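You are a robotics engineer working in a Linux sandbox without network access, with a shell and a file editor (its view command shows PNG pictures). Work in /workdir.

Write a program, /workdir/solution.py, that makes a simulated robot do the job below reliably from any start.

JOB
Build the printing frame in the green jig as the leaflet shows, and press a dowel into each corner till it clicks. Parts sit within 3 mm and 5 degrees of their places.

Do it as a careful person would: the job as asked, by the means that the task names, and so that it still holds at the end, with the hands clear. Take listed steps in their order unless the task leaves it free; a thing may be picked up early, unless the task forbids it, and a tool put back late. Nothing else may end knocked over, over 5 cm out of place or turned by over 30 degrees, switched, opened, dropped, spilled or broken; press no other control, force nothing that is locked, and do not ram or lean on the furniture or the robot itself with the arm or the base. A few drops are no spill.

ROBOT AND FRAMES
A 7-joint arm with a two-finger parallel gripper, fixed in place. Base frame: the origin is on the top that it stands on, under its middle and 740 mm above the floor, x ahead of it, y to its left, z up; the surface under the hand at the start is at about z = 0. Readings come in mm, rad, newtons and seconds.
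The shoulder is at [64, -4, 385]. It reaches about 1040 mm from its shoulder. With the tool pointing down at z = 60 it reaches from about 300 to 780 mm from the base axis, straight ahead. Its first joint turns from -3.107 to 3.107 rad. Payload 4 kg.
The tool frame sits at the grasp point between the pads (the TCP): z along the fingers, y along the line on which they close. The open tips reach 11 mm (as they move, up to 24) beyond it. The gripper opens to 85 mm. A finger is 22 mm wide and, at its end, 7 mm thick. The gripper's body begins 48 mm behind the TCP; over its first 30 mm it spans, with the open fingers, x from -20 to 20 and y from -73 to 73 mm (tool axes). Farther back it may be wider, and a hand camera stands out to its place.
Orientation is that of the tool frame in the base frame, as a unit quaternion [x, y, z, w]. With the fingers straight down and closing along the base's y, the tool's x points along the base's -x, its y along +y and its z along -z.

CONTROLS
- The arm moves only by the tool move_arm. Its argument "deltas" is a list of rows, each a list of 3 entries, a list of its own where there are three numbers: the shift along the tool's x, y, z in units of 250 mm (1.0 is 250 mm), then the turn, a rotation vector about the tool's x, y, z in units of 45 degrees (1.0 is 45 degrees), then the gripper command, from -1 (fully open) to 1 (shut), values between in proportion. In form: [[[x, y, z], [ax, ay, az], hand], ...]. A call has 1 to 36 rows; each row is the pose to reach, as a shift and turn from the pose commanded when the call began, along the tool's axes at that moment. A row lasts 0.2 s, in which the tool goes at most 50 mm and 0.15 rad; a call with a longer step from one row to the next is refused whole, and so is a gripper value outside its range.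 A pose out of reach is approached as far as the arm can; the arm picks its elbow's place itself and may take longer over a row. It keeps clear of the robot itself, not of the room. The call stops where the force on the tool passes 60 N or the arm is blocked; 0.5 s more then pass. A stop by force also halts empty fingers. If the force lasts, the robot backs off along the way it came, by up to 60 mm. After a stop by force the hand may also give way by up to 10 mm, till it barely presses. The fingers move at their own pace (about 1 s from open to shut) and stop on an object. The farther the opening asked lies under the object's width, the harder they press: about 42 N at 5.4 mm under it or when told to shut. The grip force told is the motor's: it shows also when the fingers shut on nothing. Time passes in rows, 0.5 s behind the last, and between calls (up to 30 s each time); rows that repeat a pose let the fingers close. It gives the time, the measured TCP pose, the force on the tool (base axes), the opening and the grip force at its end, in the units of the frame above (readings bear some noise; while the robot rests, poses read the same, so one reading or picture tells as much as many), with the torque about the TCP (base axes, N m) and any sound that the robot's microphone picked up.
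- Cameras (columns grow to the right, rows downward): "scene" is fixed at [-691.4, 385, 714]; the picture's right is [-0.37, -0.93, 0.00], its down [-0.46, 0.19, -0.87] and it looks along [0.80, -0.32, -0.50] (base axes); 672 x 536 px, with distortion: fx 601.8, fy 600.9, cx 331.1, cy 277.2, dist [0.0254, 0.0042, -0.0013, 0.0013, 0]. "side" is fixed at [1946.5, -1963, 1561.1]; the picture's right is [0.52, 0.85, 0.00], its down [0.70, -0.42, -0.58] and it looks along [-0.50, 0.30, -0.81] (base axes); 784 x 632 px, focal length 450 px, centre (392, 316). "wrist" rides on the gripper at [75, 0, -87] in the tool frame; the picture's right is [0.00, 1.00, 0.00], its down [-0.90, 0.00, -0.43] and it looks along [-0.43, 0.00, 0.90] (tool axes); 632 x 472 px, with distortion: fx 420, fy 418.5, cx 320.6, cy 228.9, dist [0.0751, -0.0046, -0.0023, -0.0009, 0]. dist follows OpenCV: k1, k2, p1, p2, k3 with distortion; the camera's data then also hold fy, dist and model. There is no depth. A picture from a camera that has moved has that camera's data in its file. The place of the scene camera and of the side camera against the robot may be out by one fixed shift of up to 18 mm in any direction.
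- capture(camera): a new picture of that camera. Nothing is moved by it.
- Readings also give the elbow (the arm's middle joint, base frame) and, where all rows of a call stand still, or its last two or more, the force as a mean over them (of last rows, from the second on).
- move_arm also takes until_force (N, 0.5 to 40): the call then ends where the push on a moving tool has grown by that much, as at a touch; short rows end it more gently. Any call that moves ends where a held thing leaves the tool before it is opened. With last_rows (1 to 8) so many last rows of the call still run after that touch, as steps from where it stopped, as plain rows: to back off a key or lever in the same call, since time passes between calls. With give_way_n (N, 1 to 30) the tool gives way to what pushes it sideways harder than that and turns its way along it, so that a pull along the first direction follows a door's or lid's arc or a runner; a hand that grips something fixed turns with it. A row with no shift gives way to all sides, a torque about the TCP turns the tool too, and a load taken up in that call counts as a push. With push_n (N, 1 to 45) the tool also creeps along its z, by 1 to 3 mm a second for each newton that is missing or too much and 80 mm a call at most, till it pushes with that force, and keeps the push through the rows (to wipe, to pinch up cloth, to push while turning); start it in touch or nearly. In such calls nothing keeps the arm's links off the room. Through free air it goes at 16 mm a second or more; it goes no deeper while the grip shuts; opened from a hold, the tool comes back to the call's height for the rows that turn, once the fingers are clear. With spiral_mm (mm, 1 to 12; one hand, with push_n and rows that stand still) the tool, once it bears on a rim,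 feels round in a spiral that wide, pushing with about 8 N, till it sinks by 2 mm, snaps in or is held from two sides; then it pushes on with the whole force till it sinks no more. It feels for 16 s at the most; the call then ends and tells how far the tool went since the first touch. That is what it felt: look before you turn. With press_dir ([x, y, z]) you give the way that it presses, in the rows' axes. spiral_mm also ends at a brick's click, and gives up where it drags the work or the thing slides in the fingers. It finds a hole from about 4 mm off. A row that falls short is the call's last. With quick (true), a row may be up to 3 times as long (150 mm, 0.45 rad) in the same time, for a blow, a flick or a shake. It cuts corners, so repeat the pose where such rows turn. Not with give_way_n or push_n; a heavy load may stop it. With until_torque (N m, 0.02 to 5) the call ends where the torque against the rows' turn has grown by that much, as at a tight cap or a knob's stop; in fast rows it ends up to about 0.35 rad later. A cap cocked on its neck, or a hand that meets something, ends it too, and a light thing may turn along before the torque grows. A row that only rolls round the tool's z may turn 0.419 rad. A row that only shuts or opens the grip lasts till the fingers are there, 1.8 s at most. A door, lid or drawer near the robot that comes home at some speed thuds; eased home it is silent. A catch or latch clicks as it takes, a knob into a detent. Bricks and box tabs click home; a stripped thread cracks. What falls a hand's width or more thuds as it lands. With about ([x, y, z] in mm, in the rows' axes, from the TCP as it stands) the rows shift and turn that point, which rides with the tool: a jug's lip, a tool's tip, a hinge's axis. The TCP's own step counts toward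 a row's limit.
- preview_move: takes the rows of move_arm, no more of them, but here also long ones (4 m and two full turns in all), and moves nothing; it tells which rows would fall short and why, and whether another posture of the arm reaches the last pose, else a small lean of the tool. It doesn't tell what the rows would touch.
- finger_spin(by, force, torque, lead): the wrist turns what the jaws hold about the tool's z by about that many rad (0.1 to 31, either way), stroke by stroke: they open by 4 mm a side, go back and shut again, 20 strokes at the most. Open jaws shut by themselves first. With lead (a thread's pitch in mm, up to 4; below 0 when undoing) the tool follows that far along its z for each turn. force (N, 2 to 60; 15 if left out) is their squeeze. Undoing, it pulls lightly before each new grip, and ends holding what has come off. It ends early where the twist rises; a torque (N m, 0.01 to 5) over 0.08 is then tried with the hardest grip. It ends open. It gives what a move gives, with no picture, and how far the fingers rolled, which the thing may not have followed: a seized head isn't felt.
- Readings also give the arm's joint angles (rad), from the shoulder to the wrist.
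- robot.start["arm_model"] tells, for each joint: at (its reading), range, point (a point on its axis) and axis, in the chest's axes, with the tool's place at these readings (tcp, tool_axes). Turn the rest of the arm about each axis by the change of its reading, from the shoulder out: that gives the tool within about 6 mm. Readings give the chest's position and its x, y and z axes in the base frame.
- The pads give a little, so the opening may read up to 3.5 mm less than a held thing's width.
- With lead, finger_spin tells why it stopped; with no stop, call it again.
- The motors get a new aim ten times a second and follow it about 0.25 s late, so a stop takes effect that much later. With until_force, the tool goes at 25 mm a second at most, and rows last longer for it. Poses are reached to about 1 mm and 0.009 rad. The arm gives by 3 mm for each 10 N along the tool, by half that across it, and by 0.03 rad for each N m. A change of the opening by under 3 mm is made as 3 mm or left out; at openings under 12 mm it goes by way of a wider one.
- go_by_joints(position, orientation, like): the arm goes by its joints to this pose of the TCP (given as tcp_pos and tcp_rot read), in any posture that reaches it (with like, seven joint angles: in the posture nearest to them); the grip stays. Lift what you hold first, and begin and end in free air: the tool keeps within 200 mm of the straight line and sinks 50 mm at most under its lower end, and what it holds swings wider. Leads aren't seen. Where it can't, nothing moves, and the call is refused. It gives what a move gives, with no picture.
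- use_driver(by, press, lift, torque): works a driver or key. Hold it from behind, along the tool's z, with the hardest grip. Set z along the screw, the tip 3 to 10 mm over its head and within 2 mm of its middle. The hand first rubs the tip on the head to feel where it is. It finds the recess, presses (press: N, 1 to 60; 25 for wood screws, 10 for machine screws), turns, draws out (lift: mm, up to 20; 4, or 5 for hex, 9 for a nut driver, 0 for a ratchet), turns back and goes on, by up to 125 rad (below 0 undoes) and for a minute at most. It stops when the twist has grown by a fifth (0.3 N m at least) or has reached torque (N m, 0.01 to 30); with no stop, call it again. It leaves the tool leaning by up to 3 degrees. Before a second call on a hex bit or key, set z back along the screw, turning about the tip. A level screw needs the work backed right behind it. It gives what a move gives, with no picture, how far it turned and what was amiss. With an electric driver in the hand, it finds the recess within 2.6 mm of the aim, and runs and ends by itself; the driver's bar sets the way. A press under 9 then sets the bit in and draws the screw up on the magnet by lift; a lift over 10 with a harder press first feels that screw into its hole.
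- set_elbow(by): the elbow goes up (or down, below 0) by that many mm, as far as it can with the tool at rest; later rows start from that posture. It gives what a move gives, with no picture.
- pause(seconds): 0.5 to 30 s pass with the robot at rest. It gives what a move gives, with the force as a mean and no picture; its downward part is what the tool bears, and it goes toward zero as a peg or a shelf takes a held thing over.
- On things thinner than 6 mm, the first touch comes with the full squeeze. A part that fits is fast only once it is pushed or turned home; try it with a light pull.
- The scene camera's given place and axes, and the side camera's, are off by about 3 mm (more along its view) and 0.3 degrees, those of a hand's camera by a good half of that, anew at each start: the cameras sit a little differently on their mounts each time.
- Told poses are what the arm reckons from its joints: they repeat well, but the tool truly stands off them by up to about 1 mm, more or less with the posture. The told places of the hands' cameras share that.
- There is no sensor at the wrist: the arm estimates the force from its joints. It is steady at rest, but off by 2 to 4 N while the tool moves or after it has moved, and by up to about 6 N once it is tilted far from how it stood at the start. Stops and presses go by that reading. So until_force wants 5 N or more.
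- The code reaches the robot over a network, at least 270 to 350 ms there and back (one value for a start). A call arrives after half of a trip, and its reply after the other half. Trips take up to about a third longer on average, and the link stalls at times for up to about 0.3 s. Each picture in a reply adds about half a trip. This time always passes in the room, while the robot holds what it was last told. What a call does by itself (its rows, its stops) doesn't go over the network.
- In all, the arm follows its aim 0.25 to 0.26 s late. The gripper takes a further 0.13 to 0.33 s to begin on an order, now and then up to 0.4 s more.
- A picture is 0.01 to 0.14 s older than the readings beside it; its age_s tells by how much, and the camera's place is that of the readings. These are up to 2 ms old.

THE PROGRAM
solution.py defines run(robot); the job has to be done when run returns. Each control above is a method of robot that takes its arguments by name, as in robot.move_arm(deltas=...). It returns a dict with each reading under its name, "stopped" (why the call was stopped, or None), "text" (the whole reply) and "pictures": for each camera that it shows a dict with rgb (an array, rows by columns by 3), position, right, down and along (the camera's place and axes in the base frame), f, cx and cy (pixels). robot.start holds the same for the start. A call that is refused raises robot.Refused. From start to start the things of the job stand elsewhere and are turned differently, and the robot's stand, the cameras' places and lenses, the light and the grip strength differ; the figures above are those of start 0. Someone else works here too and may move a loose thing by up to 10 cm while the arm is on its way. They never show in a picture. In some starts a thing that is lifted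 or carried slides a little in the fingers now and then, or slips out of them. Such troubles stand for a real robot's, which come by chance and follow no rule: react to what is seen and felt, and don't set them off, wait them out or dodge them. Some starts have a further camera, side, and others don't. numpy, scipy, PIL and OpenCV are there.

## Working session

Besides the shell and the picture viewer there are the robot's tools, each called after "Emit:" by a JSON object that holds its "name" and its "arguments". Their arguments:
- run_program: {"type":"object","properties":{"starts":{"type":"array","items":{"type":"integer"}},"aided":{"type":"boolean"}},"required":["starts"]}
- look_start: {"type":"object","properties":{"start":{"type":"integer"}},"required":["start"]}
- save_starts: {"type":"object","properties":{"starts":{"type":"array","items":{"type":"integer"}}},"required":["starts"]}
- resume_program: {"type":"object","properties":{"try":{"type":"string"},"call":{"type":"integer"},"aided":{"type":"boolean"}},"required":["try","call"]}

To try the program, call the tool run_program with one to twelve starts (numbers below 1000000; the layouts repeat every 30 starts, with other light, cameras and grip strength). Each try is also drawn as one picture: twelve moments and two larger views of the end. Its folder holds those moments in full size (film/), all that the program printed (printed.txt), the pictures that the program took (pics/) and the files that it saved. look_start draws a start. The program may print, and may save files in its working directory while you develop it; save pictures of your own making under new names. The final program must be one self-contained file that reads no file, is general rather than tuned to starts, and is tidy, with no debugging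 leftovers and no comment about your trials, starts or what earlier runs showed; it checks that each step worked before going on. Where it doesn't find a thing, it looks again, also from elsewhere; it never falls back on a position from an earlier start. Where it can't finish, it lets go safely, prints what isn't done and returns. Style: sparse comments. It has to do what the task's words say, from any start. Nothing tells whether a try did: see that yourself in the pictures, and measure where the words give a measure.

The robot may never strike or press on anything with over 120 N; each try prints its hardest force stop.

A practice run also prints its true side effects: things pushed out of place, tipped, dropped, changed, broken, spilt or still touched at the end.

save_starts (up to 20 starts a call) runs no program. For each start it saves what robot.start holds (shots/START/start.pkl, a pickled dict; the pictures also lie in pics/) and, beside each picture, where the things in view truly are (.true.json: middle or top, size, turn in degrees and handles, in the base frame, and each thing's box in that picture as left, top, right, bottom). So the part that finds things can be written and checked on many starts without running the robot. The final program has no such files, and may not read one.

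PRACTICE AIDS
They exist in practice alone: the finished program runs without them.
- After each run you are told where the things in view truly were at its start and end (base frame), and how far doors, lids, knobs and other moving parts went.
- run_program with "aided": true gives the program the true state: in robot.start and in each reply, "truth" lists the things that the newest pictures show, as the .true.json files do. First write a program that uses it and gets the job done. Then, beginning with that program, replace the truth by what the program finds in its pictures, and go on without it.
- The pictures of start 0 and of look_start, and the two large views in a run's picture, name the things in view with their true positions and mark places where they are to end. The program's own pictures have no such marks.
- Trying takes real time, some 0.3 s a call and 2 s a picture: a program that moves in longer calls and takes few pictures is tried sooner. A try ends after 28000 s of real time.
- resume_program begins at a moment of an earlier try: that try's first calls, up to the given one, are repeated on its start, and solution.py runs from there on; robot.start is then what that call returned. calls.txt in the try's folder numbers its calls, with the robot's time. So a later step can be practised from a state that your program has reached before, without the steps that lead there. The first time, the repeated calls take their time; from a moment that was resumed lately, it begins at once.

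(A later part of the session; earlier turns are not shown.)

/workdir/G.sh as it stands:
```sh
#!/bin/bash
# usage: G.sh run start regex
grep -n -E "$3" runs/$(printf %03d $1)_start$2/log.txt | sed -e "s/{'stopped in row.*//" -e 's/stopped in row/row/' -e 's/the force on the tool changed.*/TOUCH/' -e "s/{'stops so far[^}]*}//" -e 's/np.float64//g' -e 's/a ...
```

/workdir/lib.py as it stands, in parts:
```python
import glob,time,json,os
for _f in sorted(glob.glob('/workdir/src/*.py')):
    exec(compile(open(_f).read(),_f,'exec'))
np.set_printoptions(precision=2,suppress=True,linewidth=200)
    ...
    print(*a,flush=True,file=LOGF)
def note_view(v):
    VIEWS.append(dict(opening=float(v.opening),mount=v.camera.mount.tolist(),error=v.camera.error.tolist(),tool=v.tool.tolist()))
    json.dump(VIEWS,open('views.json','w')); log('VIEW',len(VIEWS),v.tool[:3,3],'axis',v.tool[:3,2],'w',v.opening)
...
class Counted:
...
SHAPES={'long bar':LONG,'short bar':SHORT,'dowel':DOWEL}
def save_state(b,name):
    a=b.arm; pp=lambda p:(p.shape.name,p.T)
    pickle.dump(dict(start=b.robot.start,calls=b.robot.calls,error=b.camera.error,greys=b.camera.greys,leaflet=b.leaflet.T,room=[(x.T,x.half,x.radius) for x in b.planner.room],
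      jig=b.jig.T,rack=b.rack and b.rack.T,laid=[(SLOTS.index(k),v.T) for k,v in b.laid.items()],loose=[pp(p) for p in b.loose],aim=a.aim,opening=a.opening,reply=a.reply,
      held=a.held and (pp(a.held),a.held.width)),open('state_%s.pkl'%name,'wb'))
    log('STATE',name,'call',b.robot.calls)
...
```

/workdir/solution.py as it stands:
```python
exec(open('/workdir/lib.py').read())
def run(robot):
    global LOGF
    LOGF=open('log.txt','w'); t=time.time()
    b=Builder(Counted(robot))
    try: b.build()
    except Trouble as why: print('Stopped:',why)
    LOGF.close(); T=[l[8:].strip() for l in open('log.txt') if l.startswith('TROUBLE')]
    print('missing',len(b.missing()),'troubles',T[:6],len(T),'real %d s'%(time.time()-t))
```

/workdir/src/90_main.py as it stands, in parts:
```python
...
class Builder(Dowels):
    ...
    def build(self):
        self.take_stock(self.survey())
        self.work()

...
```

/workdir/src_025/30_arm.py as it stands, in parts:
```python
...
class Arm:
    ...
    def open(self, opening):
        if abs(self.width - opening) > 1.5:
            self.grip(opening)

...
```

```bash
cd /workdir; cat > build.py <<'EOF'
"""usage: build.py dev|final"""
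import ast,glob,re,sys
src=''
for f in sorted(glob.glob('/workdir/src/*.py')):
    s=open(f).read().strip('\n'); src+=('\n\n\n' if src else '')+s
src+='\n'
if sys.argv[1]=='dev':
    lib=open('/workdir/lib.py').read().split('\n',3)[3]
    out=src+'\nimport glob,time,json,os\n'+lib+'''
_run=run
def run(robot):
    global LOGF
    LOGF=open('log.txt','w'); t=time.time()
    _run(Counted(robot))
    LOGF.close(); T=[l[8:].strip() for l in open('log.txt') if l.startswith('TROUBLE')]
    print('troubles',T[:6],len(T),'real %d s'%(time.time()-t))
'''
    open('/workdir/solution.py','w').write(out)
else:
    lines=src.split('\n'); drop=set()
    for n in ast.walk(ast.parse(src)):
        if isinstance(n,ast.Expr) and isinstance(n.value,ast.Call) and getattr(n.value.func,'id','') in ('log','note_view','save_state'):
            drop|=set(range(n.lineno-1,n.end_lineno))
    out='\n'.join(l for i,l in enumerate(lines) if i not in drop)
    tree=ast.parse(out); lines=out.split('\n')
    for n in ast.walk(tree):
        if isinstance(n,ast.ExceptHandler) and n.name and not any(isinstance(m,ast.Name) and m.id==n.name for m in ast.walk(n)):
            lines[n.lineno-1]=lines[n.lineno-1].replace(' as '+n.name,'')
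    open(sys.argv[2] if len(sys.argv)>2 else '/workdir/solution.py','w').write('\n'.join(lines))
EOF
python3 build.py final /tmp/final.py; python3 -m pyflakes /tmp/final.py 2>&1 | head; python3 build.py dev; python3 -c "
exec(open('solution.py').read()); print('ok')"; wc /tmp/final.py
```

```text
python3.13: No module named pyflakes
okTraceback (most recent call last):
  File "/workdir/build.py", line 25, in <module>
    tree=ast.parse(out); lines=out.split('\n')
    return compile(source, filename, mode, flags,
                   _feature_version=feature_version, optimize=optimize)
  File "<unknown>", line 1434
    def loose_dowels(self):
IndentationError: expected an indented block after 'for' statement on line 1432
wc: /tmp/final.py: No such file or directory
```

Emit:
{"name": "run_program", "arguments": {"starts": [60,61,62,63,64,65,72,76,78,80,88,89]}}

```text
start 60: the program ran to its end; ended at 917 s after 456 calls; force stops 0; side effects: none; picture: runs/026_start60/film.png
truly, at the start (base frame, mm): frame jig middle [258.0, 201.0, 16.0], turned -88.0 degrees; long frame bar middle [-39.0, 315.0, 18.0], turned 91.0 degrees; short frame bar middle [596.0, 247.0, 18.0], turned 95.0 degrees; long frame bar middle [27.0, 316.0, 18.0], turned 91.0 degrees; short frame bar middle [658.0, 253.0, 18.0], turned 95.0 degrees; beech dowel middle [540.0, 345.0, 11.0], turned 34.0 degrees; frame leaflet middle [331.0, 508.0, 133.0], turned -2.0 degrees; long bar board middle [-6.0, 316.0, 3.0], turned 1.0 degrees
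truly, at the end (base frame, mm): frame jig middle [258.0, 201.0, 16.0], turned -88.0 degrees; long frame bar middle [171.0, 197.0, 33.0], turned 92.0 degrees; short frame bar middle [262.0, 64.0, 33.0], turned -178.0 degrees; long frame bar middle [343.0, 204.0, 33.0], turned 92.0 degrees; short frame bar middle [252.0, 336.0, 33.0], turned -178.0 degrees; beech dowel middle [338.0, 340.0, 40.0], turned -12.0 degrees; beech dowel middle [176.0, 60.0, 41.0], turned 29.0 degrees; beech dowel middle [349.0, 68.0, 41.0], turned -8.0 degrees; beech dowel middle [166.0, 333.0, 40.0], turned -10.0 degrees; frame leaflet middle [332.0, 508.0, 133.0], turned -2.0 degrees; dowel board middle [595.0, 247.0, 9.0], turned 5.0 degrees
troubles ['the dowel slipped out of the fingers', 'the fingers did not close on the dowel', 'the dowel slipped out of the fingers', 'no grip reaches the dowel', 'the dowel slipped out of the fingers', 'no grip reaches a dowel'] 6 real 1237 s

start 61: the program ran to its end; ended at 871 s after 411 calls; force stops 0; side effects: none; picture: runs/026_start61/film.png
truly, at the start (base frame, mm): frame jig middle [429.0, -73.0, 16.0], turned 60.0 degrees; long frame bar middle [224.0, 254.0, 18.0], turned 46.0 degrees; short frame bar middle [687.0, -239.0, 18.0], turned 30.0 degrees; long frame bar middle [329.0, 276.0, 18.0], turned -139.0 degrees; short frame bar middle [702.0, -298.0, 18.0], turned -149.0 degrees; beech dowel middle [668.0, -211.0, 11.0], turned -110.0 degrees; beech dowel middle [707.0, -182.0, 11.0], turned -79.0 degrees; beech dowel middle [565.0, -236.0, 11.0], turned -123.0 degrees; beech dowel middle [719.0, -145.0, 23.0], turned 30.0 degrees; dowel board middle [686.0, -238.0, 9.0], turned -60.0 degrees
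truly, at the end (base frame, mm): frame jig middle [429.0, -73.0, 16.0], turned 60.0 degrees; long frame bar middle [355.0, -29.0, 33.0], turned 60.0 degrees; short frame bar middle [362.0, -190.0, 33.0], turned -30.0 degrees; long frame bar middle [504.0, -115.0, 33.0], turned -120.0 degrees; short frame bar middle [497.0, 46.0, 33.0], turned -30.0 degrees; beech dowel middle [572.0, 3.0, 40.0], turned -142.0 degrees; beech dowel middle [422.0, 88.0, 40.0], turned -81.0 degrees; beech dowel middle [287.0, -147.0, 41.0], turned -90.0 degrees; beech dowel middle [436.0, -233.0, 41.0], turned 6.0 degrees; frame leaflet middle [661.0, 168.0, 133.0], turned -44.0 degrees; long bar board middle [248.0, 231.0, 3.0], turned -44.0 degrees; dowel board middle [687.0, -238.0, 9.0], turned -60.0 degrees
troubles ['the dowel slipped out of the fingers'] 1 real 1203 s

start 62: the program ran to its end; ended at 805 s after 389 calls; force stops 0; side effects: none; picture: runs/026_start62/film.png
truly, at the start (base frame, mm): frame jig middle [435.0, -25.0, 16.0], turned -45.0 degrees; long frame bar middle [234.0, 237.0, 18.0], turned 50.0 degrees; short frame bar middle [676.0, -196.0, 18.0], turned 42.0 degrees; long frame bar middle [285.0, 195.0, 18.0], turned 50.0 degrees; short frame bar middle [708.0, -251.0, 18.0], turned 50.0 degrees; beech dowel middle [580.0, -168.0, 11.0], turned -35.0 degrees; beech dowel middle [534.0, -192.0, 5.0], turned 139.0 degrees; frame leaflet middle [655.0, 148.0, 133.0], turned -41.0 degrees; long bar board middle [260.0, 216.0, 3.0], turned -40.0 degrees
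truly, at the end (base frame, mm): frame jig middle [435.0, -25.0, 16.0], turned -45.0 degrees; long frame bar middle [374.0, -86.0, 33.0], turned -45.0 degrees; short frame bar middle [531.0, -122.0, 33.0], turned 45.0 degrees; long frame bar middle [496.0, 36.0, 33.0], turned -45.0 degrees; short frame bar middle [339.0, 70.0, 33.0], turned -135.0 degrees; beech dowel middle [399.0, 132.0, 41.0], turned 127.0 degrees; beech dowel middle [592.0, -61.0, 41.0], turned -142.0 degrees; beech dowel middle [470.0, -183.0, 41.0], turned 43.0 degrees; beech dowel middle [278.0, 9.0, 41.0], turned -109.0 degrees; frame leaflet middle [655.0, 148.0, 133.0], turned -41.0 degrees; dowel board middle [659.0, -211.0, 9.0], turned -40.0 degrees; long bar board middle [260.0, 216.0, 3.0], turned -40.0 degrees
troubles ['no grip reaches a dowel'] 1 real 1057 s

start 63: the program ran to its end; ended at 802 s after 394 calls; force stops 1, the hardest at 60 N; side effects: none; picture: runs/026_start63/film.png
truly, at the start (base frame, mm): frame jig middle [351.0, 223.0, 16.0], turned 77.0 degrees; long frame bar middle [6.0, 330.0, 18.0], turned 81.0 degrees; short frame bar middle [622.0, 280.0, 18.0], turned 86.0 degrees; long frame bar middle [71.0, 320.0, 18.0], turned 81.0 degrees; short frame bar middle [670.0, 174.0, 18.0], turned 94.0 degrees; beech dowel middle [577.0, 274.0, 11.0], turned -8.0 degrees; beech dowel middle [525.0, 375.0, 5.0], turned -179.0 degrees; beech dowel middle [658.0, 298.0, 11.0], turned -112.0 degrees; beech dowel middle [665.0, 368.0, 11.0], turned -90.0 degrees; dowel board middle [621.0, 280.0, 9.0], turned -4.0 degrees
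truly, at the end (base frame, mm): frame jig middle [351.0, 223.0, 16.0], turned 77.0 degrees; long frame bar middle [267.0, 243.0, 33.0], turned 77.0 degrees; short frame bar middle [321.0, 91.0, 33.0], turned 167.0 degrees; long frame bar middle [435.0, 203.0, 33.0], turned 77.0 degrees; short frame bar middle [381.0, 356.0, 33.0], turned 167.0 degrees; beech dowel middle [298.0, 375.0, 40.0], turned -94.0 degrees; beech dowel middle [404.0, 71.0, 41.0], turned -94.0 degrees; beech dowel middle [237.0, 110.0, 41.0], turned -55.0 degrees; dowel board middle [621.0, 280.0, 9.0], turned -4.0 degrees; frame leaflet middle [436.0, 572.0, 133.0], turned -4.0 degrees; long bar board middle [38.0, 325.0, 3.0], turned -9.0 degrees
truly, parts that move: brown mailer left inner wall turns from 90 (shut) to 0 (open) degrees: 0 at the start, 0 to 0 on the way, 0 at the end; brown mailer left outer wall turns from 90 (shut) to 0 (open) degrees: -0 at the start, -0 to -0 on the way, -0 at the end; brown mailer left front ear turns from 90 (shut) to 0 (open) degrees: -0 at the start, -0 to -0 on the way, -0 at the end; brown mailer front wall turns from 90 (shut) to 0 (open) degrees: 0 at the start, 0 to 0 on the way, 0 at the end; brown mailer right front ear turns from 90 (shut) to 0 (open) degrees: -0 at the start, -0 to -0 on the way, -0 at the end; brown mailer right outer wall turns from 90 (shut) to 0 (open) degrees: -0 at the start, -0 to -0 on the way, -0 at the end; brown mailer right inner wall turns from 90 (shut) to 0 (open) degrees: 0 at the start, 0 to 0 on the way, 0 at the end
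troubles ['the fingers met something beside the short bar'] 1 real 1148 s

start 64: the program ran to its end; ended at 692 s after 344 calls; force stops 0; side effects: none; picture: runs/026_start64/film.png
truly, at the start (base frame, mm): frame jig middle [325.0, 290.0, 16.0], turned 0.0 degrees; long frame bar middle [-7.0, 337.0, 18.0], turned 82.0 degrees; short frame bar middle [651.0, 216.0, 18.0], turned 107.0 degrees; long frame bar middle [59.0, 328.0, 18.0], turned 82.0 degrees; short frame bar middle [699.0, 341.0, 18.0], turned -97.0 degrees; beech dowel middle [571.0, 326.0, 5.0], turned 110.0 degrees; frame leaflet middle [365.0, 541.0, 133.0], turned -2.0 degrees; long bar board middle [26.0, 333.0, 3.0], turned -8.0 degrees
truly, at the end (base frame, mm): frame jig middle [325.0, 290.0, 16.0], turned 0.0 degrees; long frame bar middle [326.0, 377.0, 33.0], turned 0.0 degrees; short frame bar middle [190.0, 291.0, 33.0], turned -90.0 degrees; long frame bar middle [326.0, 204.0, 33.0], turned 0.0 degrees; short frame bar middle [462.0, 290.0, 33.0], turned -90.0 degrees; beech dowel middle [190.0, 205.0, 41.0], turned 31.0 degrees; beech dowel middle [462.0, 376.0, 40.0], turned 5.0 degrees; beech dowel middle [462.0, 205.0, 41.0], turned 5.0 degrees; beech dowel middle [190.0, 377.0, 41.0], turned -53.0 degrees; frame leaflet middle [365.0, 541.0, 133.0], turned -2.0 degrees; long bar board middle [26.0, 333.0, 3.0], turned -8.0 degrees
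truly, parts that move: brown mailer front wall turns from 90 (shut) to 0 (open) degrees: 0 at the start, 0 to 0 on the way, 0 at the end
troubles [] 0 real 994 s

start 65: the program ran to its end; ended at 900 s after 416 calls; force stops 0; side effects: none; picture: runs/026_start65/film.png
truly, at the start (base frame, mm): frame jig middle [506.0, -95.0, 16.0], turned -45.0 degrees; long frame bar middle [308.0, 154.0, 18.0], turned 43.0 degrees; short frame bar middle [713.0, -302.0, 18.0], turned 43.0 degrees; long frame bar middle [353.0, 106.0, 18.0], turned 43.0 degrees; short frame bar middle [755.0, -347.0, 18.0], turned 43.0 degrees; beech dowel middle [556.0, -344.0, 5.0], turned 11.0 degrees; beech dowel middle [721.0, -174.0, 11.0], turned -49.0 degrees; beech dowel middle [771.0, -199.0, 11.0], turned -105.0 degrees; beech dowel middle [629.0, -259.0, 11.0], turned -44.0 degrees
truly, at the end (base frame, mm): frame jig middle [506.0, -95.0, 16.0], turned -45.0 degrees; long frame bar middle [445.0, -157.0, 33.0], turned -45.0 degrees; short frame bar middle [603.0, -191.0, 33.0], turned 45.0 degrees; long frame bar middle [567.0, -35.0, 33.0], turned 135.0 degrees; short frame bar middle [410.0, 0.0, 33.0], turned -135.0 degrees; beech dowel middle [542.0, -252.0, 41.0], turned -165.0 degrees; beech dowel middle [470.0, 61.0, 40.0], turned 126.0 degrees; beech dowel middle [663.0, -131.0, 41.0], turned -167.0 degrees; beech dowel middle [349.0, -61.0, 41.0], turned 60.0 degrees; frame leaflet middle [747.0, 53.0, 133.0], turned -43.0 degrees; dowel board middle [712.0, -300.0, 9.0], turned -47.0 degrees; long bar board middle [330.0, 130.0, 3.0], turned -47.0 degrees
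troubles ['the fingers did not close on the short bar', 'the dowel is not where it was'] 2 real 1228 s

start 72: the program ran to its end; ended at 763 s after 355 calls; force stops 0; side effects: none; picture: runs/026_start72/film.png
truly, at the start (base frame, mm): frame jig middle [325.0, 240.0, 16.0], turned 0.0 degrees; long frame bar middle [15.0, 307.0, 18.0], turned 95.0 degrees; short frame bar middle [614.0, 284.0, 18.0], turned 86.0 degrees; long frame bar middle [81.0, 312.0, 18.0], turned 95.0 degrees; short frame bar middle [676.0, 280.0, 18.0], turned 86.0 degrees; beech dowel middle [506.0, 356.0, 5.0], turned -4.0 degrees; beech dowel middle [583.0, 325.0, 11.0], turned 41.0 degrees; beech dowel middle [549.0, 184.0, 11.0], turned 73.0 degrees; beech dowel middle [652.0, 159.0, 9.0], turned -121.0 degrees
truly, at the end (base frame, mm): frame jig middle [325.0, 240.0, 16.0], turned 0.0 degrees; long frame bar middle [325.0, 327.0, 33.0], turned 0.0 degrees; short frame bar middle [189.0, 241.0, 33.0], turned -90.0 degrees; long frame bar middle [324.0, 155.0, 33.0], turned 0.0 degrees; short frame bar middle [461.0, 241.0, 33.0], turned 90.0 degrees; beech dowel middle [461.0, 327.0, 40.0], turned 40.0 degrees; beech dowel middle [189.0, 327.0, 41.0], turned 15.0 degrees; beech dowel middle [460.0, 155.0, 41.0], turned 83.0 degrees; beech dowel middle [188.0, 155.0, 41.0], turned 55.0 degrees; frame leaflet middle [354.0, 523.0, 133.0], turned -1.0 degrees; dowel board middle [613.0, 284.0, 9.0], turned -4.0 degrees; long bar board middle [48.0, 309.0, 3.0], turned 5.0 degrees
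troubles [] 0 real 1018 s

start 76: the program ran to its end; ended at 3078 s after 848 calls; force stops 0; side effects: none; picture: runs/026_start76/film.png
truly, at the start (base frame, mm): frame jig middle [325.0, 290.0, 16.0], turned 0.0 degrees; long frame bar middle [9.0, 352.0, 18.0], turned 84.0 degrees; short frame bar middle [632.0, 334.0, 18.0], turned 94.0 degrees; long frame bar middle [75.0, 345.0, 18.0], turned 84.0 degrees; short frame bar middle [710.0, 298.0, 18.0], turned 97.0 degrees; beech dowel middle [515.0, 323.0, 5.0], turned -137.0 degrees; beech dowel middle [565.0, 435.0, 5.0], turned 67.0 degrees; frame leaflet middle [382.0, 548.0, 133.0], turned -2.0 degrees; long bar board middle [42.0, 348.0, 3.0], turned -6.0 degrees
truly, at the end (base frame, mm): frame jig middle [325.0, 290.0, 16.0], turned 0.0 degrees; long frame bar middle [326.0, 377.0, 33.0], turned 0.0 degrees; short frame bar middle [190.0, 291.0, 33.0], turned 90.0 degrees; long frame bar middle [326.0, 204.0, 33.0], turned 0.0 degrees; short frame bar middle [462.0, 291.0, 33.0], turned 90.0 degrees; beech dowel middle [462.0, 205.0, 41.0], turned 170.0 degrees; beech dowel middle [190.0, 205.0, 41.0], turned -28.0 degrees; beech dowel middle [190.0, 377.0, 41.0], turned -170.0 degrees; beech dowel middle [462.0, 376.0, 41.0], turned 112.0 degrees; frame leaflet middle [382.0, 556.0, 133.0], turned 0.0 degrees; long bar board middle [42.0, 348.0, 3.0], turned -6.0 degrees; dowel board middle [648.0, 291.0, 9.0], turned 7.0 degrees
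troubles ['the fingers did not close on the dowel'] 1 real 3628 s

start 78: the program ran to its end; ended at 826 s after 407 calls; force stops 0; side effects: none; picture: runs/026_start78/film.png
truly, at the start (base frame, mm): frame jig middle [275.0, 290.0, 16.0], turned 0.0 degrees; long frame bar middle [-73.0, 425.0, 18.0], turned 95.0 degrees; short frame bar middle [577.0, 297.0, 18.0], turned 90.0 degrees; long frame bar middle [13.0, 339.0, 18.0], turned 89.0 degrees; short frame bar middle [635.0, 184.0, 18.0], turned -86.0 degrees; beech dowel middle [489.0, 274.0, 11.0], turned -13.0 degrees; beech dowel middle [478.0, 168.0, 5.0], turned -13.0 degrees; beech dowel middle [470.0, 214.0, 5.0], turned -178.0 degrees; beech dowel middle [458.0, 411.0, 5.0], turned -12.0 degrees; dowel board middle [576.0, 297.0, 9.0], turned 0.0 degrees; frame leaflet middle [386.0, 577.0, 133.0], turned -2.0 degrees
truly, at the end (base frame, mm): frame jig middle [275.0, 290.0, 16.0], turned 0.0 degrees; long frame bar middle [276.0, 377.0, 33.0], turned 0.0 degrees; short frame bar middle [139.0, 291.0, 33.0], turned 90.0 degrees; long frame bar middle [275.0, 205.0, 33.0], turned 0.0 degrees; short frame bar middle [411.0, 291.0, 33.0], turned -90.0 degrees; beech dowel middle [410.0, 205.0, 41.0], turned -12.0 degrees; beech dowel middle [139.0, 205.0, 41.0], turned -9.0 degrees; beech dowel middle [140.0, 376.0, 41.0], turned 94.0 degrees; beech dowel middle [411.0, 376.0, 40.0], turned 77.0 degrees; frame leaflet middle [386.0, 577.0, 133.0], turned -2.0 degrees; dowel board middle [576.0, 298.0, 9.0], turned 0.0 degrees; long bar board middle [-20.0, 340.0, 3.0], turned -1.0 degrees
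troubles [] 0 real 1174 s

start 80: the program ran to its end; ended at 741 s after 363 calls; force stops 0; side effects: none; picture: runs/026_start80/film.png
truly, at the start (base frame, mm): frame jig middle [375.0, 290.0, 16.0], turned 0.0 degrees; long frame bar middle [37.0, 351.0, 18.0], turned 91.0 degrees; short frame bar middle [746.0, 331.0, 18.0], turned 12.0 degrees; long frame bar middle [103.0, 352.0, 18.0], turned 91.0 degrees; short frame bar middle [747.0, 164.0, 18.0], turned -85.0 degrees; beech dowel middle [607.0, 256.0, 23.0], turned -90.0 degrees; beech dowel middle [658.0, 261.0, 11.0], turned -41.0 degrees; beech dowel middle [637.0, 200.0, 11.0], turned -68.0 degrees; beech dowel middle [622.0, 390.0, 11.0], turned -118.0 degrees; frame leaflet middle [401.0, 536.0, 133.0], turned -1.0 degrees; long bar board middle [70.0, 351.0, 3.0], turned 1.0 degrees; dowel board middle [674.0, 273.0, 9.0], turned -8.0 degrees
truly, at the end (base frame, mm): frame jig middle [375.0, 290.0, 16.0], turned 0.0 degrees; long frame bar middle [375.0, 377.0, 33.0], turned 0.0 degrees; short frame bar middle [239.0, 291.0, 33.0], turned -90.0 degrees; long frame bar middle [375.0, 205.0, 33.0], turned 0.0 degrees; short frame bar middle [511.0, 291.0, 33.0], turned -90.0 degrees; beech dowel middle [239.0, 205.0, 41.0], turned -68.0 degrees; beech dowel middle [239.0, 377.0, 41.0], turned -29.0 degrees; beech dowel middle [511.0, 205.0, 41.0], turned 132.0 degrees; beech dowel middle [510.0, 377.0, 40.0], turned -118.0 degrees; frame leaflet middle [401.0, 536.0, 133.0], turned -1.0 degrees; dowel board middle [675.0, 272.0, 9.0], turned -8.0 degrees
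truly, parts that move: brown mailer front wall turns from 90 (shut) to 0 (open) degrees: 0 at the start, 0 to 0 on the way, 0 at the end; brown mailer right front ear turns from 90 (shut) to 0 (open) degrees: -0 at the start, -0 to -0 on the way, -0 at the end
troubles ['the fingers did not close on the dowel'] 1 real 1051 s

start 88: the program ran to its end; ended at 726 s after 353 calls; force stops 0; side effects: none; picture: runs/026_start88/film.png
truly, at the start (base frame, mm): frame jig middle [325.0, 290.0, 16.0], turned 0.0 degrees; long frame bar middle [-4.0, 351.0, 18.0], turned 90.0 degrees; short frame bar middle [626.0, 285.0, 18.0], turned 90.0 degrees; long frame bar middle [62.0, 351.0, 18.0], turned 90.0 degrees; short frame bar middle [688.0, 285.0, 18.0], turned 90.0 degrees; beech dowel middle [573.0, 177.0, 11.0], turned 123.0 degrees; beech dowel middle [613.0, 407.0, 9.0], turned 62.0 degrees; beech dowel middle [530.0, 391.0, 10.0], turned -154.0 degrees; beech dowel middle [528.0, 240.0, 9.0], turned -157.0 degrees; frame leaflet middle [373.0, 540.0, 133.0], turned 3.0 degrees; long bar board middle [29.0, 351.0, 3.0], turned 0.0 degrees; dowel board middle [625.0, 285.0, 9.0], turned 0.0 degrees
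truly, at the end (base frame, mm): frame jig middle [325.0, 290.0, 16.0], turned 0.0 degrees; long frame bar middle [325.0, 376.0, 33.0], turned 0.0 degrees; short frame bar middle [189.0, 290.0, 33.0], turned 90.0 degrees; long frame bar middle [325.0, 204.0, 33.0], turned 0.0 degrees; short frame bar middle [460.0, 291.0, 33.0], turned 90.0 degrees; beech dowel middle [461.0, 205.0, 41.0], turned 121.0 degrees; beech dowel middle [189.0, 204.0, 41.0], turned 80.0 degrees; beech dowel middle [189.0, 376.0, 41.0], turned -13.0 degrees; beech dowel middle [460.0, 377.0, 40.0], turned 145.0 degrees; frame leaflet middle [373.0, 540.0, 133.0], turned 3.0 degrees; dowel board middle [625.0, 285.0, 9.0], turned 0.0 degrees
troubles [] 0 real 1033 s

start 89: the program ran to its end; ended at 1746 s after 894 calls; force stops 0; side effects: none; picture: runs/026_start89/film.png
truly, at the start (base frame, mm): frame jig middle [369.0, 250.0, 16.0], turned -86.0 degrees; long frame bar middle [-12.0, 347.0, 18.0], turned 74.0 degrees; short frame bar middle [626.0, 285.0, 18.0], turned 90.0 degrees; long frame bar middle [52.0, 329.0, 18.0], turned 74.0 degrees; short frame bar middle [688.0, 285.0, 18.0], turned 90.0 degrees; beech dowel middle [519.0, 239.0, 5.0], turned 152.0 degrees; beech dowel middle [547.0, 177.0, 11.0], turned 35.0 degrees; beech dowel middle [528.0, 407.0, 5.0], turned 133.0 degrees; beech dowel middle [560.0, 360.0, 23.0], turned 90.0 degrees; dowel board middle [625.0, 285.0, 9.0], turned 0.0 degrees; frame leaflet middle [437.0, 568.0, 133.0], turned -3.0 degrees; long bar board middle [20.0, 338.0, 3.0], turned -16.0 degrees
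truly, at the end (base frame, mm): frame jig middle [369.0, 250.0, 16.0], turned -86.0 degrees; long frame bar middle [283.0, 245.0, 33.0], turned 94.0 degrees; short frame bar middle [378.0, 115.0, 33.0], turned 4.0 degrees; long frame bar middle [456.0, 256.0, 33.0], turned -86.0 degrees; short frame bar middle [360.0, 386.0, 33.0], turned -176.0 degrees; beech dowel middle [519.0, 239.0, 5.0], turned 152.0 degrees; beech dowel middle [528.0, 407.0, 5.0], turned 133.0 degrees; beech dowel middle [465.0, 134.0, 50.0], turned -8.0 degrees; dowel board middle [625.0, 285.0, 9.0], turned 0.0 degrees; frame leaflet middle [437.0, 568.0, 133.0], turned -3.0 degrees
Stopped: the dowel did not click
Not done: the dowel at x -136, y -86 mm in the jig
Not done: the dowel at x -136, y 86 mm in the jig
Not done: the dowel at x 136, y -86 mm in the jig
Not done: the dowel at x 136, y 86 mm in the jig
troubles ['the dowel did not click', 'the dowel did not click', 'the dowel did not click', 'the dowel did not click', 'the dowel did not click', 'the dowel did not click'] 11 real 1889 s
```

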